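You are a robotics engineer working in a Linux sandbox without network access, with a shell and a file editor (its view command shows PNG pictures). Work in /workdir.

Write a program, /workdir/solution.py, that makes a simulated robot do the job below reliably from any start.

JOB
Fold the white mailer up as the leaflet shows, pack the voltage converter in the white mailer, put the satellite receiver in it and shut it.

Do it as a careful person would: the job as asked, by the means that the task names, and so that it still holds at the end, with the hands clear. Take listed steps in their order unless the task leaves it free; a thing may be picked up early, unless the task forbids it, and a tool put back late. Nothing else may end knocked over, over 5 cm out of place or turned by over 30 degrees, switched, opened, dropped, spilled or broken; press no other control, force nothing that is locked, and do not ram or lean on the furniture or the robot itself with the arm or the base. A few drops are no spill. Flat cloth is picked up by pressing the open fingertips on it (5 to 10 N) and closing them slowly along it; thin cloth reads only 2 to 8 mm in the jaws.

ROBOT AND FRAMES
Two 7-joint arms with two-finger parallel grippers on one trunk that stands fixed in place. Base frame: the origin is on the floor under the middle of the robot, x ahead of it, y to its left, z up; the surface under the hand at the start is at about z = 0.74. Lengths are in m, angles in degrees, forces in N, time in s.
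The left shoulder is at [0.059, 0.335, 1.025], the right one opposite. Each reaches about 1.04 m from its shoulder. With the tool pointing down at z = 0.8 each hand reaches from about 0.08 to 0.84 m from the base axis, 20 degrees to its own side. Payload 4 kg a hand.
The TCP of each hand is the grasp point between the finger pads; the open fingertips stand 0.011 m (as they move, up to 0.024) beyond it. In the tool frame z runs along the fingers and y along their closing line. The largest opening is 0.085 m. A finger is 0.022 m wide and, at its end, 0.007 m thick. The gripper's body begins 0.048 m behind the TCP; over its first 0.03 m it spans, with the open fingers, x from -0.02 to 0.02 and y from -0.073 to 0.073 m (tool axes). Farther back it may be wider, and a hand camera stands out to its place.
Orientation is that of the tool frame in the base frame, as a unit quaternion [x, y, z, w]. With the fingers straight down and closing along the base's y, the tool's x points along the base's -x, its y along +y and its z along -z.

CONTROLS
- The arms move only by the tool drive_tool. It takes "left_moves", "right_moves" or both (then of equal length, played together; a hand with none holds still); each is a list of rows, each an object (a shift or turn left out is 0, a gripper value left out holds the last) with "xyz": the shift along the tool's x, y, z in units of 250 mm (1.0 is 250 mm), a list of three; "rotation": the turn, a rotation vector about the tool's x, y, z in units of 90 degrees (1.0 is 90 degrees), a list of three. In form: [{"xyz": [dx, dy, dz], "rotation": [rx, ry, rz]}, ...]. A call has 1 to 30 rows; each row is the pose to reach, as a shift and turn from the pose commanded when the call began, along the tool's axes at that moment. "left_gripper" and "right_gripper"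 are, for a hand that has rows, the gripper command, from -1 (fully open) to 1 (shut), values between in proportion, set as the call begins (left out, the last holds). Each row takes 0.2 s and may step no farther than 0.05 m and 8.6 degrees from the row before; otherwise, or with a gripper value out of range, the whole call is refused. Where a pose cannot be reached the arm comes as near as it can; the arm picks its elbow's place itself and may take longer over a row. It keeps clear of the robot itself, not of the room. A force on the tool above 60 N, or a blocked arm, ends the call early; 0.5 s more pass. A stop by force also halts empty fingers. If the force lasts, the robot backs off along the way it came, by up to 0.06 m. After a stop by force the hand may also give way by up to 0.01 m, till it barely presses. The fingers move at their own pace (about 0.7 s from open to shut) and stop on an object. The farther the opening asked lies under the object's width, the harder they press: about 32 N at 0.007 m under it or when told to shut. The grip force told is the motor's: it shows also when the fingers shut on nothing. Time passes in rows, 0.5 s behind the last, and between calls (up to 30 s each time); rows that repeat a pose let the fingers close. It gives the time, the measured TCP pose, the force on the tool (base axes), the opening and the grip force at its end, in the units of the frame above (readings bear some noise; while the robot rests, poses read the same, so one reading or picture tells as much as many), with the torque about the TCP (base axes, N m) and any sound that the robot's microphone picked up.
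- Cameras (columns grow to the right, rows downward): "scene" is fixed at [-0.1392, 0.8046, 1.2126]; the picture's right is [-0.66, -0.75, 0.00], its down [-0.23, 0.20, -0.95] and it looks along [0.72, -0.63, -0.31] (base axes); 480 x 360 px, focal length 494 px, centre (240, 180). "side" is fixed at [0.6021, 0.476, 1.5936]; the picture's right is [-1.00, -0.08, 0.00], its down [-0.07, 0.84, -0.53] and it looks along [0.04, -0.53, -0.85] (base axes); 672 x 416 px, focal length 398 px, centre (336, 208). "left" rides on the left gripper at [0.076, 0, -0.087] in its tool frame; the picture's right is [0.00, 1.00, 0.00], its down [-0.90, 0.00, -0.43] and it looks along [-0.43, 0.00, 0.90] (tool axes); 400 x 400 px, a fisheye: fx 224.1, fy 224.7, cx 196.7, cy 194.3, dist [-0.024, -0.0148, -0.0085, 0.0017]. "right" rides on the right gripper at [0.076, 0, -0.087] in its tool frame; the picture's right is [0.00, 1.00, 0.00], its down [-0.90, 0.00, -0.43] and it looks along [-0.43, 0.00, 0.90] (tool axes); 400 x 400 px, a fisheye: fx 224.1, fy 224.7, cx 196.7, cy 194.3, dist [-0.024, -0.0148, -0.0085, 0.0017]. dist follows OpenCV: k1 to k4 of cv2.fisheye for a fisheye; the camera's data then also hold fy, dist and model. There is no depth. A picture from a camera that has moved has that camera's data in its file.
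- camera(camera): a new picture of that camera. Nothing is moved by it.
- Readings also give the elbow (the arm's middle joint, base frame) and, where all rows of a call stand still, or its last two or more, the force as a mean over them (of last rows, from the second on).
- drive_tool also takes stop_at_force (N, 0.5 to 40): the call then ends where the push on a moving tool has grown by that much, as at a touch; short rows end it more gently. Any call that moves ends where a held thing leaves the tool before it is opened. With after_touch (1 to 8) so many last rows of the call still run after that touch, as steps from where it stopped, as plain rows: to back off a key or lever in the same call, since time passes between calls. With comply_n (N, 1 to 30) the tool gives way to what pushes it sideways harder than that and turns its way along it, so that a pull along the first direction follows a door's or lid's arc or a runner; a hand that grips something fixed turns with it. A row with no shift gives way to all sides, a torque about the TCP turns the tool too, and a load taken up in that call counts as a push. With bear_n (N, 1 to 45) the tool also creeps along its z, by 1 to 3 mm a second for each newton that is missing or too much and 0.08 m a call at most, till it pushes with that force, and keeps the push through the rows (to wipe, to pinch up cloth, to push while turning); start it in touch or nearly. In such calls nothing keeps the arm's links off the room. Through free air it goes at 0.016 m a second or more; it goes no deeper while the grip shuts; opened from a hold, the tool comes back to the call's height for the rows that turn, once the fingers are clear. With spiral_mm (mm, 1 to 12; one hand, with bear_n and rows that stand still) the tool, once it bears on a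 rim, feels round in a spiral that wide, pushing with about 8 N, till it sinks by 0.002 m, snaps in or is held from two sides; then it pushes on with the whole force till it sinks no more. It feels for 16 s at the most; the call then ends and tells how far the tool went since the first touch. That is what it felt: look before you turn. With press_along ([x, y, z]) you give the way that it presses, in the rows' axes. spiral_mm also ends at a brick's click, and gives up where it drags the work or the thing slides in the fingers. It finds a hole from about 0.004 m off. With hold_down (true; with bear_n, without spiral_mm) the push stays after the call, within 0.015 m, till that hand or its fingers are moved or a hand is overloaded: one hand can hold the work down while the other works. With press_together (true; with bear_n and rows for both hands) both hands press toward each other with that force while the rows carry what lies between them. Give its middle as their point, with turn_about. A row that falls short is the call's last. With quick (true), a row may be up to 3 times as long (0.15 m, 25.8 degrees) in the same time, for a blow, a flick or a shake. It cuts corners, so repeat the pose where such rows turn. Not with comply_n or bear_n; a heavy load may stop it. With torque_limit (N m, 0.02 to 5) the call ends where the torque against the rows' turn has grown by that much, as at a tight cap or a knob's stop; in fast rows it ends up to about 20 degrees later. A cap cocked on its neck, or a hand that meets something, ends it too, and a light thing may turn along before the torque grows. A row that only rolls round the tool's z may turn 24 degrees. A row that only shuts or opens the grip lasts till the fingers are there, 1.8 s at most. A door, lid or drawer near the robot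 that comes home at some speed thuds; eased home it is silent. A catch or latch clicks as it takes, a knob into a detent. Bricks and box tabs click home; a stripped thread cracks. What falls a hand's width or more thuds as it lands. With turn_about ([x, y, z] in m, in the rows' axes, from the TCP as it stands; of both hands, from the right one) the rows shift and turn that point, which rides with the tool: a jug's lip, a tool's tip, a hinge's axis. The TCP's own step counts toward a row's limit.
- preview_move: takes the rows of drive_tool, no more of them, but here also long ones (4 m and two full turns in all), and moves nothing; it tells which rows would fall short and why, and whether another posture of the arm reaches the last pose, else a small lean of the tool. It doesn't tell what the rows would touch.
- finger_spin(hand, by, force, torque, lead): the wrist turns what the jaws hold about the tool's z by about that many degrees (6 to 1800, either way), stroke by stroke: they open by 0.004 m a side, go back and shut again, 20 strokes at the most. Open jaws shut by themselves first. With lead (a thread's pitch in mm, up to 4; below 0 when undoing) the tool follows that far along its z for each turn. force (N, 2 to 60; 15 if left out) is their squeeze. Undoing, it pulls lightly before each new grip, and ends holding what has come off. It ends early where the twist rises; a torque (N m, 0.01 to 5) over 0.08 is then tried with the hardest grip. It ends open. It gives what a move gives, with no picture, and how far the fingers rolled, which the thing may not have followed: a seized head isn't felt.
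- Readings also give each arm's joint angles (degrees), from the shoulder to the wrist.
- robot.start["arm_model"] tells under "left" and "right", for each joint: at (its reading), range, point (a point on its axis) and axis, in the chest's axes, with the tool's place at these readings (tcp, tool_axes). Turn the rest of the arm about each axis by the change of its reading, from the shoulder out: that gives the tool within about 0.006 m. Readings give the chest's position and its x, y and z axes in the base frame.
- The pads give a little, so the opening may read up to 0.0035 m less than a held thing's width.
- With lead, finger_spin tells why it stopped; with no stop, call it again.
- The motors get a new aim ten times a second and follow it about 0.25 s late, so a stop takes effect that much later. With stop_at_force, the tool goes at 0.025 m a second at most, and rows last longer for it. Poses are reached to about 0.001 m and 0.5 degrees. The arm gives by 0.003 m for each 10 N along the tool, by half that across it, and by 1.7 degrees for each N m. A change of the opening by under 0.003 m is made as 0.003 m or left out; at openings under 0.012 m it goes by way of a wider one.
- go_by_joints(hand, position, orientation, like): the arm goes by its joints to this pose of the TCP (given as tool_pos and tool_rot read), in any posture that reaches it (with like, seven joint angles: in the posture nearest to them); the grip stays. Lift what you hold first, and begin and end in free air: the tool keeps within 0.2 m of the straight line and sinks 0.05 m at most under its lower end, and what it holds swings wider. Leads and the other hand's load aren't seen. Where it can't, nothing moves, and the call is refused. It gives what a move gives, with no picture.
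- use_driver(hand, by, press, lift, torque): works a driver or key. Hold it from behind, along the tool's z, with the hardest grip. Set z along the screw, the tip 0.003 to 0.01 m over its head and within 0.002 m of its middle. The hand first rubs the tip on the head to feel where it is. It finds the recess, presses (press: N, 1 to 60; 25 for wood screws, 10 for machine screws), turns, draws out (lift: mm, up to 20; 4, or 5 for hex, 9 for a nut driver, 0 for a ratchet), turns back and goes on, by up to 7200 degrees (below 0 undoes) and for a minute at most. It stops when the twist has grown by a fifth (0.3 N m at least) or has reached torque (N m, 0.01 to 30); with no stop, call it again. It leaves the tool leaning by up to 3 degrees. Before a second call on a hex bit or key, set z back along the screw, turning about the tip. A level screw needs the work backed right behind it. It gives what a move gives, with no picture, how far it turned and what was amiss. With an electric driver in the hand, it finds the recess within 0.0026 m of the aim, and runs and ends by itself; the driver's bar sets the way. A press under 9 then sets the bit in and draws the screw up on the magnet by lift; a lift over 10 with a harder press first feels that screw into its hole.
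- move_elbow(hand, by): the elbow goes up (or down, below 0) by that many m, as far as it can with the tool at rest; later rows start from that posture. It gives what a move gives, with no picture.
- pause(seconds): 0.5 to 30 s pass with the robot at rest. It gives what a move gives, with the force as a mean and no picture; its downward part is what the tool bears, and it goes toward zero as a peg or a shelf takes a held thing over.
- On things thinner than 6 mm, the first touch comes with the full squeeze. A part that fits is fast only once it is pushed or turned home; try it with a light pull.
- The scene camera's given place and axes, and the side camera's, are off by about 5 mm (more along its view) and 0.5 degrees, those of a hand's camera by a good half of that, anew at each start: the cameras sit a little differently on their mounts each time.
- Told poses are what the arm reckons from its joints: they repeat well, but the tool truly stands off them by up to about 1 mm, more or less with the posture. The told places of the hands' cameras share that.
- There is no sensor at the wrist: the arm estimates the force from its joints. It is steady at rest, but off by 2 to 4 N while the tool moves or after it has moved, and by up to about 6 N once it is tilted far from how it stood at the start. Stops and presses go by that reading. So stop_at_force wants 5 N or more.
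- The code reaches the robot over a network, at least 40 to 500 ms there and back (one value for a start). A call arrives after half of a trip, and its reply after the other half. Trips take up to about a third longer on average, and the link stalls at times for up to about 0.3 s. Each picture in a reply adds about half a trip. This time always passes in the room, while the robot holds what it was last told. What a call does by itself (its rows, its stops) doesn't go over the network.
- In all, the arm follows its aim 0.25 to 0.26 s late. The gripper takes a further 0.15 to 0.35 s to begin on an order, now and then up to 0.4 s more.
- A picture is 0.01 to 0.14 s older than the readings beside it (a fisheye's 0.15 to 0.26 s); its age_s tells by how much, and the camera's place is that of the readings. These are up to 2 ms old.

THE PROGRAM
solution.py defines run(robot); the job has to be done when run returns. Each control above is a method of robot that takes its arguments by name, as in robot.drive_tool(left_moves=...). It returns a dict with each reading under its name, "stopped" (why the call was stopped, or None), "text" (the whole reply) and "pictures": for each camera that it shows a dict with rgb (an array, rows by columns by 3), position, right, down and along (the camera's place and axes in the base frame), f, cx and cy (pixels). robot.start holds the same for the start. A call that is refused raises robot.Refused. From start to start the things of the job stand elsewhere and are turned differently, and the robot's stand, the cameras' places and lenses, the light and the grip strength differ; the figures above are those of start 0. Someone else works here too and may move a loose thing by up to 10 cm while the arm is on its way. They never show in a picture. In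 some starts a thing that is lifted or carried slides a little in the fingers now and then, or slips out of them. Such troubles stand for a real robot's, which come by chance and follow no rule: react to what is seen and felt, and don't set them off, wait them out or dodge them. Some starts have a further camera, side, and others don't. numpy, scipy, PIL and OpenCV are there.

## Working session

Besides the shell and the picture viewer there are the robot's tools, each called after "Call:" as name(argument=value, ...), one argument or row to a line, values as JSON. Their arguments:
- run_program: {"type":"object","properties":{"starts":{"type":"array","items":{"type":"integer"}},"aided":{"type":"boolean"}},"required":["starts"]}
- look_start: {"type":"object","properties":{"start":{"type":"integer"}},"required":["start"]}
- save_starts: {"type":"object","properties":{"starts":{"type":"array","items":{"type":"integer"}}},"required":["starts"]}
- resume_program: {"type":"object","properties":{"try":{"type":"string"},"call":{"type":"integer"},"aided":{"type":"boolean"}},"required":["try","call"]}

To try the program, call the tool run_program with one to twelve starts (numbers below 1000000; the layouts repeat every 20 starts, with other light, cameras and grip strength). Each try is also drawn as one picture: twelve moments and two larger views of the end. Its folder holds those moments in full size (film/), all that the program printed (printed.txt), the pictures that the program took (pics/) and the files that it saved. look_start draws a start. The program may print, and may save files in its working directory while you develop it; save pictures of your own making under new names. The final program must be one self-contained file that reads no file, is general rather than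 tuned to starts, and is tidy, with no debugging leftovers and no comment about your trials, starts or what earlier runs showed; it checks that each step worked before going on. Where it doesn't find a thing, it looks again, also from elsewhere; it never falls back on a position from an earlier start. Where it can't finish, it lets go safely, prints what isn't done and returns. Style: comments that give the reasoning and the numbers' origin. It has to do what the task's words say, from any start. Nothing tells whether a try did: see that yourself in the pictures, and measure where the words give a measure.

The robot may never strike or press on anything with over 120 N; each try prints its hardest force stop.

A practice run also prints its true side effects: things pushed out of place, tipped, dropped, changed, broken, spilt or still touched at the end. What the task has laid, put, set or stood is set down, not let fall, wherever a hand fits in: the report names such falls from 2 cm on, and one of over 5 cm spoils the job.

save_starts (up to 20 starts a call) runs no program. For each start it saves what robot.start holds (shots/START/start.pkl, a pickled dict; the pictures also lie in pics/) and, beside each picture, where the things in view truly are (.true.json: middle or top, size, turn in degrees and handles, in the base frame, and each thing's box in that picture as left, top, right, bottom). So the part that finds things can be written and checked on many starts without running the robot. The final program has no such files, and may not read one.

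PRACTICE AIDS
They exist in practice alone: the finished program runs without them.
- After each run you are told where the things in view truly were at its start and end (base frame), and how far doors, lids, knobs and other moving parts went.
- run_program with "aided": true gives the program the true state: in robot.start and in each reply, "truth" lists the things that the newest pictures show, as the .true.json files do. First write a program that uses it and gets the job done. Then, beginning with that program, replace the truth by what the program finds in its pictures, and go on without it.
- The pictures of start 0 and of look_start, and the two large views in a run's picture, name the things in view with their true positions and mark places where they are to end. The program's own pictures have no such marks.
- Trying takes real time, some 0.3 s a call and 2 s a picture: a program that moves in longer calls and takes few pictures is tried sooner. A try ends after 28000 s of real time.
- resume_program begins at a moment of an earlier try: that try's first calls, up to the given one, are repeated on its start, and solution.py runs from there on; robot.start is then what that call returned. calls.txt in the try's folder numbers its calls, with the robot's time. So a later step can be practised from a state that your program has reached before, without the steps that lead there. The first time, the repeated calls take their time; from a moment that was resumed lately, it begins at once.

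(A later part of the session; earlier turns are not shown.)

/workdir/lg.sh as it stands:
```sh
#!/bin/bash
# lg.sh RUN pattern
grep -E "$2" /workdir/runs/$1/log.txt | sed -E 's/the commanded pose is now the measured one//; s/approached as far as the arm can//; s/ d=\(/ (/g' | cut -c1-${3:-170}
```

```bash
cd /workdir; ls; ./lg.sh 077_start53 '' 220 | head -120; wc -l src/*.py
```

```text
b1.py
chk.py
ed.py
exp.py
geo.py
ikm.py
last.sh
lg.sh
lib.py
log.txt
mk.sh
model.py
ov.py
pics
plan.py
poses.pkl
rs.py
runs
s2.sh
short.sh
shots
sk.py
solution.py
src
src_old
start0
t1.py
t10.py
t11.py
t12.py
t13.py
t14.py
t15.py
t16.py
t17.py
t18.py
t19.py
t2.py
t20.py
t21.py
t22.py
t23.py
t24.py
t25.py
t26.py
t27.py
t28.py
t29.py
t3.py
t30.py
t31.py
t32.py
t33.py
t34.py
t35.py
t36.py
t37.py
t4.py
t5.py
t6.py
t7.py
t8.py
t9.py
tools_common.py
v
vt.py
[185/1] 391s look 395 (-1.0,-1.4,0.0) before (-0.8,-1.3,0.0) RWT=88 LWT=87 RBE=90 LBE=90 RIW=91 LIW=92 ROW=90 LOW=90
[187/1] 395s above L(87.5,0.2,79.7) F(2,0,-0) w0.0 o0 (-1.2,-1.4,0.0) LFE=90 FW=90 BW=90
      {'RWT': 88.0, 'LWT': 86.8, 'LIW': 92.5}
[189/1] 397s press L(86.4,0.7,64.9) F(1,-3,9) w0.0 o0 (-1.2,-1.4,0.0) 
      {'RWT': 88.0, 'LWT': 86.8, 'LIW': 92.5}
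[190/1] 399s press L(86.4,0.9,63.9) F(2,-5,16) w0.0 o0 (-1.2,-1.4,0.0) LWT=92 LIW=88
      {'RWT': 88.0, 'LWT': 92.5, 'LIW': 87.9}
[191/1] 400s press L(86.4,0.8,63.6) F(4,-8,26) w0.0 o0 (-1.2,-1.4,0.0) 
      {'RWT': 88.0, 'LWT': 94.1, 'LIW': 86.3}
[192/1] 401s press L(86.4,0.8,63.5) F(5,-10,34) w0.0 o0 (-1.2,-1.4,0.0) 
      {'RWT': 88.0, 'LWT': 94.2, 'LIW': 86.2}
[193/1] 403s up L(87.5,0.4,96.1) F(1,-0,1) w0.0 o0 (-1.2,-1.4,0.0) 
      {'RWT': 88.0, 'LWT': 93.1, 'LIW': 86.2}
[194/1] 405s home L(99.9,55.5,245.4) F(1,-2,-0) w0.0 o0 (-1.0,-1.4,0.0) 
      {'RWT': 88.0, 'LWT': 93.1, 'RIW': 91.3, 'LIW': 86.2}
[195/1] 407s above R(87.9,-0.5,80.1) F(-1,-0,-0) w0.0 o-1 (-1.2,-1.4,0.0) RFE=90
      {'RWT': 88.0, 'LWT': 93.1, 'RIW': 91.3}
[197/1] 410s press R(86.8,-0.3,64.9) F(0,-2,9) w0.0 o-1 (-1.2,-1.4,0.0) 
      {'RWT': 88.0, 'LWT': 93.1, 'RIW': 91.3}
[198/1] 411s press R(86.8,-0.3,64.8) F(1,-4,17) w0.0 o-1 (-1.2,-1.4,0.0) 
      {'RWT': 88.1, 'LWT': 93.1, 'RIW': 91.3}
[199/1] 412s press R(86.7,-0.4,64.4) F(3,-6,26) w0.0 o-1 (-1.2,-1.4,0.0) RWT=94 RIW=86
      {'RWT': 93.9, 'LWT': 93.1, 'RIW': 86.4}
[200/1] 413s press R(86.7,-0.4,64.3) F(5,-8,34) w0.0 o-1 (-1.2,-1.4,0.0) 
      {'RWT': 94.0, 'LWT': 93.1, 'RIW': 86.4}
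[201/1] 415s up R(88.1,-0.4,96.3) F(-0,-0,-0) w0.0 o-1 (-1.2,-1.4,0.0) 
      {'RWT': 92.9, 'LWT': 93.1, 'RIW': 86.4}
[202/1] 417s home R(100.3,54.1,245.6) F(-0,-0,-1) w0.0 o-1 (-1.0,-1.4,0.0) 
      {'RWT': 92.9, 'LWT': 93.1, 'RIW': 86.4, 'LIW': 86.3}
[204/3] 417s look 403 (-0.8,-1.8,0.0) before (-1.0,-1.4,0.0) 
[205/3] 419s == pack the voltage converter (-0.8,-1.8,0.0) 
[205/3] 419s contrast [0.006 0.005] (-0.8,-1.8,0.0) 
[205/3] 419s contrast [0.006 0.005] (-0.8,-1.8,0.0) 
[211/5] 427s device e=(2,0,21,1) (-1.0,-1.8,0.0) 
  STOP [213] stopped in row 7 (right hand): the force on the tool changed by as much as was asked; the commanded pose now lies on the row's line, as far along as the tool go [-0.9, 1.6, -0.3] [-1.5, 1.2, 1.1]
[213/5] 431s felt 9.3 R(367.2,-128.6,17.1) F(-1,-2,1) w74.4 o-0 (-1.0,-1.8,0.0) 
[215/5] 434s gripped R(368.2,-128.8,13.4) F(-2,3,4) w53.6 o-0 (-1.0,-1.8,0.0) 
[216/6] 434s held 0 e=(-0,-1,21,0) (-1.0,-1.8,0.0) 
  OFF [218] right 3.1 mm 0.8 deg
[219/6] 438s carried e=(0,2,60,0) R(199.5,-14.2,52.9) F(-1,-1,-2) w53.6 o-0 (-0.9,-1.8,-0.0) 
[220/7] 438s left look 203 (-0.7,-1.3,-0.1) before (-0.9,-1.8,-0.0) 
[222/8] 440s held -1 e=(0,-2,60,-0) (-1.0,-1.8,0.0) 
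[224/8] 445s set e=(-37,1,20,-1) R(-37.9,2.7,17.3) F(-0,-0,1) w52.8 o-1 (-0.9,-1.8,0.0) 
[230/10] 453s look 390 (-0.7,-1.7,0.2) before (-0.8,-1.8,0.0) 
[231/10] 455s == pack the satellite receiver (-0.7,-1.7,0.2) 
[231/10] 455s contrast [0.053 0.05 ] (-0.7,-1.7,0.2) 
[231/10] 455s contrast [0.006 0.006] (-0.7,-1.7,0.2) 
[237/12] 463s device e=(0,0,21,0) (-0.9,-1.7,0.2) 
  STOP [239] stopped in row 8 (right hand): the force on the tool changed by as much as was asked; the commanded pose now lies on the row's line, as far along as the tool go [0.2, -0.6, -0.2] [0.3, 1.7, 1.4]
[239/12] 467s felt 11.7 R(300.5,-66.4,13.7) F(-2,0,1) w70.4 o-0 (-0.7,-1.7,0.2) 
[241/12] 470s gripped R(302.7,-65.8,14.5) F(-1,-0,-1) w48.0 o-0 (-0.8,-1.7,0.2) 
[242/13] 470s held 0 e=(0,-1,21,-1) (-0.8,-1.7,0.2) 
  MOVED [244] satellite receiver [ 0.391 -0.273  0.795] -> [0.435, -0.229, 0.758] -10.0 hands [0.5144, 0.1285, 1.0089] [0.4395, -0.1919, 0.8156]
  STOP [244] stopped in row 5 (right hand): the held thing left the tool;  [0.9, -0.6, -0.7] [0.1, 0.3, -0.7]
[244/13] 473s UPSET stopped in row 5 (right hand): the held thing left the tool;  (-0.8,-1.7,0.1) 
[248/15] 477s look 395 (-0.7,-1.9,0.1) before (-0.7,-1.7,0.2) 
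[249/15] 478s contrast [0.006 0.006] (-0.7,-1.9,0.1) 
[249/15] 478s RETRY (-0.7,-1.9,0.1) 
[255/17] 488s device e=(3,-2,18,-1) (-0.7,-1.9,0.1) 
  STOP [257] stopped in row 8 (right hand): the force on the tool changed by as much as was asked; the commanded pose now lies on the row's line, as far along as the tool go [-0.8, 0.7, -0.9] [0.5, 1.4, 1.9]
[257/17] 492s felt 11.3 R(255.1,-21.2,13.4) F(-1,0,2) w70.0 o-1 (-0.7,-1.9,0.1) 
[259/17] 495s gripped R(256.5,-21.9,14.1) F(-1,-1,-0) w50.0 o-1 (-0.7,-1.9,0.1) 
[260/18] 495s held -3 e=(1,0,18,-3) (-0.7,-1.9,0.1) 
[262/18] 498s carried e=(1,4,56,-3) R(200.2,-15.2,52.4) F(0,-1,-1) w50.0 o-1 (-0.8,-1.9,0.0) 
[263/19] 498s left look 187 (-0.6,-1.4,0.0) before (-0.8,-1.9,0.0) 
[265/20] 500s held -5 e=(1,0,55,-3) (-0.9,-1.9,0.1) 
  STOP [267] stopped in row 5 (right hand): the force on the tool changed by as much as was asked; the commanded pose now lies on the row's line, as far along as the tool go [-0.3, 0.8, 0.2] [-0.2, 0.9, 0.5]
[267/20] 505s set e=(37,3,19,-3) R(36.0,2.5,18.3) F(-1,-0,0) w49.6 o0 (-0.8,-1.9,0.1) 
[273/22] 513s look 387 (-1.0,-2.2,0.0) before (-0.7,-1.9,0.1) 
[274/22] 515s end R(99.9,54.5,244.9) F(-2,-0,1) w53.2 o-1 (-1.0,-2.2,0.0) 
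      {'RWT': 92.9, 'LWT': 93.1, 'RIW': 86.4, 'LIW': 86.3}
[274/22] 515s END (-1.0,-2.2,0.0) 
  102 src/a_geo.py
  153 src/b_vis.py
  209 src/c_arm.py
  133 src/d_look.py
  363 src/e_fold.py
  145 src/f_pack.py
  340 src/g_job.py
   88 src/z_dev.py
 1533 total
```

```bash
cd /workdir; cat src/a_geo.py src/b_vis.py
```

```text
import cv2
import numpy as np
from scipy.optimize import least_squares
from scipy.spatial.transform import Rotation

TABLE = 0.74
X, Y, Z = np.eye(3)


def sind(a):
    return np.sin(np.radians(a))


def cosd(a):
    return np.cos(np.radians(a))


def unit(v):
    return v / np.linalg.norm(v, axis=-1, keepdims=True)


def rot(axis, degrees):
    return Rotation.from_rotvec(np.asarray(axis) * np.radians(degrees)).as_matrix()


def turn_between(a, b):
    """The turn from orientation a to b, as a rotation vector in a's axes."""
    return Rotation.from_matrix(a.T @ b).as_rotvec()


def wrap(degrees, period=360):
    return (degrees + period / 2) % period - period / 2


class Place:
    """Where a thing lies on the table. Its own axes are u, v, z, in mm; at yaw -90
    u points to the robot's right and v away from it."""

    def __init__(self, x, y, yaw):
        self.x, self.y, self.yaw = x, y, yaw
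        self.origin = np.array([x, y, TABLE])
        self.axes = rot(Z, yaw)

    def base(self, q):
        return self.origin + np.asarray(q, float) @ self.axes.T / 1000

    def local(self, p):
        return (p - self.origin) @ self.axes * 1000

    def shifted(self, u, v, turn=0):
        return Place(*self.base([u, v, 0])[:2], self.yaw + turn)

    def toward(self, other, part):
        x, y, _ = self.origin + (other.origin - self.origin) * part
        return Place(x, y, self.yaw + wrap(other.yaw - self.yaw) * part)

    def near(self, other, mm, degrees):
        return (np.linalg.norm(self.local(other.origin)) < mm
                and abs(wrap(self.yaw - other.yaw)) < degrees)


CARD = 3.0


def panel_table():
    """name: (parent, a point on the hinge, the hinge's axis, outline), on the flat blank."""
    def both_sides(half):
        return half + [(-u, v) for u, v in reversed(half)]

    panels = {
        'floor': (None, (0, 0), X, both_sides([(93.4, -54), (93.4, 54)])),
        'front': ('floor', (0, -54), -X, both_sides([(5, -106), (12, -114.5), (90, -114.5), (90, -54)])),
        'back': ('floor', (0, 54), X, both_sides([(90, 54), (90, 115)])),
        'lid': ('back', (0, 115), X, both_sides([(82, 115), (82, 219.5)])),
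        'flap': ('lid', (0, 219.5), X, both_sides([(77, 219.5), (77, 255), (71, 268), (58, 274)])),
    }
    tabs = [(u, v + middle) for middle in (-28, 28) for u, v in ((219, -11), (222.8, -9), (222.8, 9), (219, 11))]
    for side, s in (('right', 1), ('left', -1)):
        ear = [(90, 57), (139, 57), (139, 97), (115, 112), (90, 112)]
        for name, parent, outline in (
                ('outer', 'floor', [(93.4, -54), (154.3, -54), (154.3, 54), (93.4, 54)]),
                ('top', side + ' outer', [(154.3, -52), (161, -52), (161, 52), (154.3, 52)]),
                ('inner', side + ' top', [(161, -51), (219, -48)] + tabs + [(219, 48), (161, 51)]),
                ('front ear', 'front', [(u, -v) for u, v in ear]),
                ('back ear', 'back', ear),
                ('wing', 'lid', [(82, 117), (95, 120), (110, 130), (123, 144), (134, 160), (134, 194), (82, 212)])):
            panels[f'{side} {name}'] = (parent, (s * outline[0][0], 0), -s * Y, [(s * u, v) for u, v in outline])
    return panels


PANELS = panel_table()


def folded(angles):
    """name: (corners, normal) of each panel's middle plane, with the hinges at these angles."""
    frames, shape = {None: (np.eye(3), np.zeros(3))}, {}
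    for name, (parent, point, axis, outline) in PANELS.items():
        R0, t0 = frames[parent]
        R, hinge = rot(axis, angles.get(name, 0)), np.array([*point, CARD / 2])
        R, t = frames[name] = R0 @ R, R0 @ (hinge - R @ hinge) + t0
        shape[name] = np.c_[outline, np.full(len(outline), CARD / 2)] @ R.T + t, R[:, 2]
    return shape


def tint(rgb):
    """Blue against red: low on the wood, whether lit or shaded, and high on white or grey."""
    return np.log((rgb[..., 2] + 4) / (rgb[..., 0] + 4))


def grid(half, cell):
    """Points (u, v, 0) of a square top view; u grows with the column and v with the row."""
    u, v = np.meshgrid(*[np.arange(-half, half + cell / 2, cell)] * 2)
    return np.stack([u, v, 0 * u], -1)


class View:
    """One picture of a hand's fisheye camera."""

    def __init__(self, picture, mount, hand=None):
        self.picture, self.hand = picture, hand
        self.rgb = np.asarray(picture['rgb'], np.float32)
        self.eye, self.axes = self.camera(mount)

    def camera(self, mount):
        """The camera's place, given its mount's error: a shift (mm) and a turn (degrees) in its own axes."""
        axes = Rotation.from_matrix(np.array([self.picture[k] for k in ('right', 'down', 'along')]).T)
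        return (self.picture['position'] + axes.apply(mount[:3] / 1000),
                (axes * Rotation.from_rotvec(np.radians(mount[3:]))).as_matrix())

    def rays(self, points):
        return unit((points - self.eye) @ self.axes)

    def colours(self, points):
        """What the picture shows at a 2D array of points (base frame); black where it has nothing."""
        p, d = self.picture, self.rays(points)
        off = np.arccos(np.clip(d[..., 2], -1, 1))
        bent = off * (1 + sum(k * off ** (2 * i + 2) for i, k in enumerate(p['dist'])))
        scale = np.where(off < np.radians(56), bent / np.maximum(np.sin(off), 1e-9), 1e3)
        return cv2.remap(self.rgb, np.float32(p['cx'] + p['f'] * d[..., 0] * scale),
                         np.float32(p['cy'] + p['fy'] * d[..., 1] * scale), cv2.INTER_LINEAR)

    def onto(self, points, z=TABLE):
        """Where the lines of sight through these points meet the level z."""
        d = points - self.eye
        return self.eye + d * (z - self.eye[2]) / np.minimum(d[..., 2:], -0.01)

    def gauge(self, place):
        """Takes the wood's tint and brightness from around a place."""
        rgb = self.colours(place.base(grid(330, 10))).reshape(-1, 3)
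        rgb = rgb[rgb[:, 0] > 0.4 * np.percentile(rgb[:, 0], 90)]
        self.wood = np.percentile(tint(rgb), 25)
        self.bright = np.median(rgb[tint(rgb) < self.wood + 0.1, 0])

    def kinds(self, rgb):
        """1 for white, -1 for wood, 0 for what is too dark to tell."""
        return np.where(tint(rgb) > self.wood + 0.28, 1, -1) * (rgb[..., 0] > 0.4 * self.bright)

    def card(self, points):
        """From 1 for card to -1 for wood; 0 for the black fingers. Card that faces down is lit by the
        table and takes on its tint, but is then far darker."""
        rgb = self.colours(points)
        light = rgb[..., 0] / self.bright
        return np.clip((tint(rgb) - self.wood - 0.2 * np.log(light + 0.01) - 0.24) / 0.07, -1, 1) * (light > 0.25)


def faces(view, place, shape):
    """The face that each panel turns to the camera. Only the faces are white: cut edges are brown."""
    eye = place.local(view.eye)
    return {name: corners + normal * np.sign((eye - corners[0]) @ normal) * CARD / 2
            for name, (corners, normal) in shape.items()}


def shadows(view, place, shape):
    """Each panel's outline as the camera sees it against the table, in the place's axes."""
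    return {name: place.local(view.onto(place.base(corners)))[:, :2] for name, corners in faces(view, place, shape).items()}


def stencil(outlines, half, cell):
    mask = np.zeros((int(2 * half / cell) + 1,) * 2, np.uint8)
    for outline in outlines:
        cv2.fillPoly(mask, [np.int32(np.round((np.clip(outline, -5000, 5000) + half) / cell * 16))], 1, shift=4)
    return mask


def rough_place(views, guess, angles, reach, turns):
    """Slides the mailer's silhouette over the top views: card inside it, wood in a band around it."""
    cell, half = 5, 300
    shape, sure, best = folded(angles), settled(angles), (-np.inf, guess)
    for turn in turns:
        place, match = guess.shifted(0, 0, turn), 0
        for view in views:
            outlines = shadows(view, place, shape)
            inside = stencil([outlines[name] for name in outlines if name in sure], half, cell)
            band = cv2.dilate(inside, np.ones((9, 9), np.uint8)) > stencil(outlines.values(), half, cell)
            match += cv2.matchTemplate(np.float32(view.card(place.base(grid(half + reach, cell)))),
                                       np.float32(inside / inside.sum() - band / band.sum()), cv2.TM_CCORR)
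        _, score, _, (column, row) = cv2.minMaxLoc(match)
        if score > best[0]:
            best = score, place.shifted(column * cell - reach, row * cell - reach)
    return best[1]


def find_edges(view, place, shape, reach):
    """Looks across the silhouette every 4 mm, up to reach mm either way, for the step from card to
    wood. Gives each step's ray and the edge it belongs to, and how many spots were looked at."""
    outlines = shadows(view, place, shape)
    half = 400
    mask = stencil(outlines.values(), half, 1)
    spots, normals, edges, names = [], [], [], []
    for name, corners in faces(view, place, shape).items():
        outline = outlines[name]
        sense = np.sign(cv2.contourArea(np.float32(outline), True))
        for i in range(len(outline)):
            a, b = outline[i - 1], outline[i]
            length = np.linalg.norm(b - a)
            for s in np.arange(3, min(length, 500) - 2, 4):
                spots.append(a + (b - a) * s / length)
                normals.append(sense * np.array([b[1] - a[1], a[0] - b[0]]) / length)
                edges.append((corners[i - 1], corners[i]) if sense > 0 else (corners[i], corners[i - 1]))
                names.append(name)
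    spots, normals, edges, names = map(np.array, (spots, normals, edges, names))
    outer = np.abs(spots).max(1) < half - 12
    for gap in (2, 5, 8):
        column, row = np.clip(np.round(spots + gap * normals + half), 0, 2 * half).astype(int).T
        outer &= mask[row, column] == 0
    spots, normals, edges, names = spots[outer], normals[outer], edges[outer], names[outer]

    offsets = np.arange(-reach - 6, reach + 6.1, 0.5)
    across = spots[:, None] + offsets[:, None] * normals[:, None]
    rgb = view.colours(place.base(np.concatenate([across, 0 * across[..., :1]], -1)))
    means = cv2.blur(rgb, (7, 1))
    inside, outside = means[:, :-18], means[:, 18:]
    usable = (view.kinds(inside) != 0) & (view.kinds(outside) == -1)
    white = cv2.blur(np.clip((tint(rgb) - view.wood - 0.1) / 0.3, 0, 1), (9, 1))
    steps = (white[:, 5:-13] - white[:, 13:-5]) * usable
    rows, best = np.arange(len(spots)), steps.argmax(1)
    inside, outside = inside[rows, best], outside[rows, best]
    found = (steps[rows, best] > 0.35) & (tint(inside) - tint(outside) > 0.2)
    # Blue beyond the wood's share of it is nil on the wood and mixes linearly across the blurred edge.
    share = outside[:, 2] / np.maximum(outside[:, 0], 1)
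    window = rgb[rows[:, None], best[:, None] + np.arange(2, 17)]
    level = (window[..., 2] - share[:, None] * window[..., 0]) / np.maximum(inside[:, 2] - share * inside[:, 0], 1)[:, None]
    at = offsets[best + 2] + 0.5 * (np.clip(2 * level - 0.5, 0, 1).sum(1) - 0.5)
    points = spots + at[:, None] * normals
    rays = view.rays(place.base(np.c_[points, 0 * at]))
    return rays[found], edges[found], names[found], len(spots)


def misses(eye, axes, place, rays, edges):
    """By how many mm each ray passes outside its edge."""
    eye, rays = place.local(eye), rays @ axes.T @ place.axes
    a, b = edges[:, 0] - eye, edges[:, 1] - eye
    across = unit(np.cross(a, b))
    distance = np.linalg.norm(np.cross(a, unit(b - a)), axis=1) / np.maximum(np.linalg.norm(np.cross(rays, unit(b - a)), axis=1), 0.2)
    return distance * (across * rays).sum(1)
```

```bash
cd /workdir; cat src/c_arm.py src/d_look.py
```

```text
class Upset(Exception):
    """A step went otherwise than planned."""


def finger_reach(width):
    """How far the fingertips stand beyond the TCP, in mm: they swing on links of 37 by 44 mm."""
    return 11 + np.sqrt(37 ** 2 + 44 ** 2 - (37 - (85.3 - width) / 2) ** 2) - 44


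def fingertip(width=0, finger=0):
    """In the tool's axes: the gripping edge of one fingertip (+1 or -1), or the middle between them."""
    return np.array([0, finger * width / 2, finger_reach(width)])


SHUT = fingertip()
DOWNWARD = np.array([-Y, -X, -Z]).T
SQUARE = Place(0.46, 0.085, -90)


class Hand:
    """One arm. Poses are written for the right hand in the mailer's axes, and mirrored for the left."""

    def __init__(self, rig, name, side):
        self.rig, self.name, self.side = rig, name, side
        self.queue, self.opening, self.carrying = [], None, False
        self.aim = self.pose

    def reading(self, key):
        return np.array(self.rig.reply[f'{self.name}_{key}'])

    @property
    def pose(self):
        return self.reading('tool_pos'), Rotation.from_quat(self.reading('tool_rot')).as_matrix()

    @property
    def width(self):
        return 1000 * self.reading('grip_width')

    @property
    def load(self):
        return self.reading('ft_force')[2]

    def at(self, u, v, z, out=0, fwd=0, roll=0, yaw=0, tip=SHUT, place=None):
        """The pose with the point tip of the tool at (u, v, z). The wrist leans outward by out and
        toward the robot by fwd; the camera faces the robot at roll 0, and the other hand at 90."""
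        place = place or self.rig.box
        mirror, own = np.array([self.side, 1, 1]), np.array([1, self.side, 1])
        R = rot(Z, yaw) @ rot(X, fwd) @ rot(Y, out) @ rot(Z, -roll) @ DOWNWARD
        R = place.axes @ (mirror[:, None] * R * own)
        return place.base(mirror * [u, v, z]) - R @ (own * tip) / 1000, R

    def in_reach(self, pose):
        """Leans a pose about the fingertips till the arm is neither stretched nor doubled up."""
        p, R = pose
        shoulder, tips = np.array([0.059, -0.335 * self.side, 1.025]), p + R @ SHUT / 1000
        for lean in sorted(range(-30, 40, 2), key=abs):
            leaned = rot(unit(np.cross(tips - shoulder, Z)), lean) @ R
            if 0.31 < np.linalg.norm(tips - 0.334 * leaned[:, 2] - shoulder) < 0.715:
                break
        return tips - leaned @ SHUT / 1000, leaned

    def where(self, tip=SHUT):
        p, R = self.pose
        return self.rig.box.local(p + R @ (tip * [1, self.side, 1]) / 1000) * [self.side, 1, 1]

    @property
    def last(self):
        return self.queue[-1] if self.queue else self.aim

    def grip(self, width):
        self.opening = width
        return self

    def plan(self, poses, step=40):
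        """Queues straight moves through the poses, at most step mm and 8 degrees to a row."""
        for p, R in poses:
            p0, R0 = self.last
            turn = turn_between(R0, R)
            n = max(1, int(np.ceil(max(np.linalg.norm(p - p0) * 1000 / step, np.degrees(np.linalg.norm(turn)) / 8) - 1e-6)))
            self.queue += [(p0 + (p - p0) * k / n, R0 @ Rotation.from_rotvec(turn * k / n).as_matrix())
                           for k in range(1, n + 1)]
        return self

    def wait(self, rows):
        return self.plan([self.last] * rows)

    def lift(self, mm, step=30):
        p, R = self.last
        return self.plan([(p + Z * mm / 1000, R)], step)

    def bearing(self, R):
        """The roll of an orientation, counted the way round that the last joint can take."""
        x = swing(R[:, 2], -Z).apply(R[:, 0])
        return wrap(np.degrees(np.arctan2(x[1] * self.side, -x[0])) - 120) + 120

    def fly(self, *poses):
        """Queues quick rows through free air."""
        for p, R in poses:
            p0, R0 = self.last
            lean = swing(R0[:, 2], R[:, 2])
            roll = np.degrees(turn_between(lean.as_matrix() @ R0, R)[2])
            wanted = (self.bearing(R) - self.bearing(R0)) * self.side
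            roll = wanted + wrap(roll - wanted)
            n = int(np.ceil(max(np.linalg.norm(p - p0) / 0.05, np.hypot(np.degrees(lean.magnitude()), roll) / 16) - 1e-6))
            self.queue += [(p0 + (p - p0) * k / n, (lean ** (k / n)).as_matrix() @ R0 @ rot(Z, roll * k / n))
                           for k in range(1, n + 1)]
        self.rig.quick = bool(self.queue) or self.rig.quick
        return self

    def go(self):
        self.rig.play()

    def feel(self, pose):
        """Moves slowly toward a pose and tells whether something was touched on the way."""
        self.go()
        self.plan([pose], 5)
        return self.rig.play(stop_at_force=10)

    def go_like(self, pose, joints):
        """Goes through free air by the joints, which also settles where the elbow is."""
        p, R = pose
        try:
            self.rig.call('go_by_joints', hand=self.name, position=p.tolist(),
                          orientation=Rotation.from_matrix(R).as_quat().tolist(), like=[float(q) for q in joints])
        except Upset:
            self.fly(pose).go()
        else:
            self.aim = pose
            self.rig.true_up([self])


def swing(a, b):
    """The shortest turn from direction a to b."""
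    axis = np.cross(a, b)
    size = np.linalg.norm(axis)
    return Rotation.from_rotvec(axis / max(size, 1e-9) * np.arctan2(size, a @ b))


class Rig:
    """The robot, with what is known of the mailer."""

    def __init__(self, robot):
        self.robot, self.reply = robot, robot.start
        self.left, self.right = self.hands = Hand(self, 'left', -1), Hand(self, 'right', 1)
        self.quick, self.clicks = False, 0
        self.mounts = {hand: np.zeros(6) for hand in self.hands}
        self.box, self.angles = SQUARE, {}
        self.ground, self.views, self.tries, self.slot = None, [], 0, 0

    def other(self, hand):
        return self.left if hand is self.right else self.right

    def call(self, control, **arguments):
        try:
            self.reply = getattr(self.robot, control)(**arguments)
        except self.robot.Refused as refusal:
            raise Upset(f'a move was refused: {refusal}')
        self.clicks += sum(line.count('click') for line in self.reply['text'].splitlines() if line.startswith('heard'))

    def play(self, **options):
        """Plays both hands' queues together. Tells whether they ended at an awaited touch."""
        quick, self.quick = self.quick, False
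        while any(hand.queue for hand in self.hands):
            n = min(30, max(len(hand.queue) for hand in self.hands))
            arguments, moving = {'quick': True} if quick else dict(options), {}
            for hand in self.hands:
                if not hand.queue:
                    continue
                poses, (p0, R0) = (hand.queue + [hand.last] * n)[:n], hand.aim
                arguments[hand.name + '_moves'] = [
                    {'xyz': (R0.T @ (p - p0) / 0.25).tolist(), 'rotation': (turn_between(R0, R) / (np.pi / 2)).tolist()}
                    for p, R in poses]
                if hand.opening is not None:
                    arguments[hand.name + '_gripper'], hand.opening = 1 - 2 * hand.opening / 85, None
                moving[hand] = poses
            self.call('drive_tool', **arguments)
            stopped = self.reply['stopped']
            # Fingers that slide off a wall count as having lost a load; that is no reason to give up.
            halted = stopped and ('left the tool' not in stopped or any(hand.carrying for hand in self.hands))
            for hand, poses in moving.items():
                rest, hand.queue, hand.aim = hand.queue, [], hand.pose if stopped else poses[-1]
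                if not stopped:
                    hand.queue = rest[n:]
                elif not halted:
                    hand.plan(rest[np.argmin([np.linalg.norm(p - hand.aim[0]) for p, _ in poses]):], 20)
            if halted and not options:
                raise Upset(stopped)
            if halted:
                return True
            if quick and not any(hand.queue for hand in self.hands):
                self.true_up(moving)
        return False

    def true_up(self, hands):
        """In free air the hand is where it was told to be; if it is not, the count of the aim has slipped."""
        for hand in hands:
            (p, R), aim = hand.pose, hand.aim
            if np.linalg.norm(p - aim[0]) > 0.002 or np.linalg.norm(turn_between(R, aim[1])) > 0.015:
                hand.aim = p, R
                hand.plan([aim])
        self.play()

    def view(self, hand):
        picture = self.robot.camera(camera=hand.name)['pictures'][hand.name]
        view = View(picture, self.mounts[hand], hand)
        view.gauge(self.box)
        return view


def settled(angles):
    """The panels whose place is sure: those lying flat, and the walls once a side wall holds them."""
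    sure = {None}
    for name, (parent, *_) in PANELS.items():
        walled = angles.get(name) == 90 and name.split()[-1] in ('front', 'back', 'outer', 'top')
        if parent in sure and (walled or not angles.get(name)) and not (name == 'lid' and angles.get('back')):
            sure.add(name)
    return sure


def fit_place(views, place, angles, reaches=(14, 6, 3)):
    """Moves the model till its edges lie on those seen. Gives the place and the mm of edge that agree."""
    shape, sure = folded(angles), list(settled(angles) - {None})
    for reach in reaches:
        sightings = []
        for view in views:
            rays, edges, names, _ = find_edges(view, place, shape, reach)
            keep = np.isin(names, sure)
            sightings.append((view, rays[keep], edges[keep]))

        def errors(x):
            return np.concatenate([misses(view.eye, view.axes, place.shifted(*x), rays, edges)
                                   for view, rays, edges in sightings] + [x / 30])

        result = least_squares(errors, np.zeros(3), loss='soft_l1', f_scale=0.5)
        place = place.shifted(*result.x)
    normals = unit(result.jac[:-3, :2][np.abs(result.fun[:-3]) < 1.5])
    return place, 4 * np.linalg.eigvalsh(normals.T @ normals)[0]


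def find_place(views, guess, angles):
    """Tries the mailer where it was, and where its silhouette matches best within 130 mm."""
    rough = rough_place(views, guess, angles, 130, range(-40, 41, 5))
    rough = rough_place(views, rough, angles, 30, range(-6, 7, 3))
    stayed, moved = (fit_place(views, start, angles) for start in (guess, rough))
    return moved if moved[1] > 1.3 * stayed[1] else stayed


def likeliest(views, place, angles, options):
    """Of several settings of the hinges, the one whose silhouette covers most card and least wood."""
    half, cell = 286, 2
    points, scores = grid(half, cell), np.zeros(len(options))
    for view in views:
        card = view.card(place.base(points)) * (np.abs(points[..., 0]) < 250)
        scores += [(card * stencil(shadows(view, place, folded(angles | option)).values(), half, cell)).sum()
                   for option in options]
    DBG.append(scores)
    return options[scores.argmax()]


def fit_mounts(views, place, mounts):
    """Finds how each camera truly sits on its hand, from views of the flat blank at several rolls."""
    shape, hands = folded({}), list(mounts)
    x = np.concatenate([mounts[hand] for hand in hands])
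    for reach in (14, 6, 3):
        sightings = [(view, *find_edges(view, place, shape, reach)[:2]) for view in views]

        def errors(y):
            found = [misses(*view.camera(y[4 + 6 * hands.index(view.hand):][:6]), place.shifted(*y[:3]), rays, edges) - y[3]
                     for view, rays, edges in sightings]
            return np.concatenate(found + [y[4:] / np.tile([1, 1, 2, 0.1, 0.1, 0.1], 2) * 0.5])

        result = least_squares(errors, np.r_[np.zeros(4), x], loss='soft_l1', f_scale=0.5)
        place, x = place.shifted(*result.x[:3]), result.x[4:]
        mounts = dict(zip(hands, x.reshape(2, 6)))
        for view in views:
            view.eye, view.axes = view.camera(mounts[view.hand])
    return place, mounts, np.median(np.abs(result.fun))


class Ground:
    """Where the table top is free, in cells of 5 mm around the spot that suits both arms best."""
    HALF, CELL = 450, 5

    def __init__(self, views, blank):
        points = SQUARE.base(grid(self.HALF, self.CELL))
        free = self.mask(blank, [c[:, :2] for c, _ in folded({}).values()], 15)
        for view in views:
            rgb, above_fingers = view.colours(points), view.rays(points)[..., 1] < 0.07
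            free |= (view.kinds(rgb) == -1) & (rgb[..., 0] > 0.6 * view.bright) & above_fingers
        self.blocked = cv2.morphologyEx(1 - free, cv2.MORPH_OPEN, np.ones((3, 3), np.uint8))

    def mask(self, place, outlines, margin=0):
        outlines = [SQUARE.local(place.base(np.c_[o, np.zeros(len(o))]))[:, :2] for o in outlines]
        return cv2.dilate(stencil(outlines, self.HALF, self.CELL), np.ones((2 * margin // self.CELL + 1,) * 2, np.uint8))

    def spot(self, *rectangles):
        """The free place nearest to the best one, for work that needs these (u, v from, v to) clear."""
        need = self.mask(SQUARE, [[(-u, a), (u, a), (u, b), (-u, b)] for u, a, b in rectangles])
        n = 24
        blocked = cv2.matchTemplate(np.float32(self.blocked), np.float32(need[n:-n, n:-n]), cv2.TM_CCORR)
        shifts = grid(n * self.CELL, self.CELL)
        cost = blocked * 3 + np.hypot(2 * shifts[..., 0], shifts[..., 1])
        return SQUARE.shifted(*shifts[np.unravel_index(cost.argmin(), cost.shape)][:2])


DEVICES = {'voltage converter': (52, 74), 'satellite receiver': (48, 70)}
LABEL = (51, 28)


def spot_devices(view, around, half, top):
    """name: place of each device in view whose top lies about top mm over the table. Its v is its long axis."""
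    rgb = view.colours(around.base(grid(half, 1) + [0, 0, top]))
    light, groups = np.minimum(rgb[..., 0], rgb[..., 2]), []
    for level in np.geomspace(25, 245, 30):
        for contour in cv2.findContours(np.uint8(light > level), cv2.RETR_LIST, cv2.CHAIN_APPROX_NONE)[0]:
            area = cv2.contourArea(contour, True)
            if not 900 < -area < 4500:
                continue
            middle, (a, b), turn = cv2.minAreaRect(contour)
            misfit = min(np.abs(np.subtract((max(a, b), min(a, b)), size)).max() for size in (LABEL, (72, 50)))
            if misfit < 6 and -area > 0.8 * a * b:
                group = next((g for g in groups if np.hypot(*np.subtract(g[0][:2], middle)) < 8), None)
                if group is None:
                    groups.append(group := [])
                group.append((*middle, turn + 90 * (a > b)))
    found = {}
    for group in sorted(groups, key=len):
        column, row, turn = np.array(group).T
        place = around.shifted(np.median(column) - half, np.median(row) - half, turn[0] + np.median(wrap(turn - turn[0], 180)))
        points = grid(32, 1) + [0, 0, top]
        rgb, u, v = view.colours(place.base(points)), np.abs(points[..., 0]), np.abs(points[..., 1])
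        text, margin, case = (u < 8) & (v < 19), (u > 9) & (u < 13) & (v < 22), (u < 22) & ((u > 17) | (v > 28))
        printed = rgb[text, 2].mean() / rgb[margin, 2].mean()
        green = np.log((rgb[..., 1] + 4) / (rgb[..., 0] + 4))
        blue = np.percentile(green[case], 70) - np.median(green[margin])
        DBG.append((place, len(group), printed, blue, np.median(tint(rgb[margin])) - view.wood))
        if printed < 0.98:
            found['satellite receiver' if blue > 0.17 else 'voltage converter'] = place
    return found
DBG = []
```

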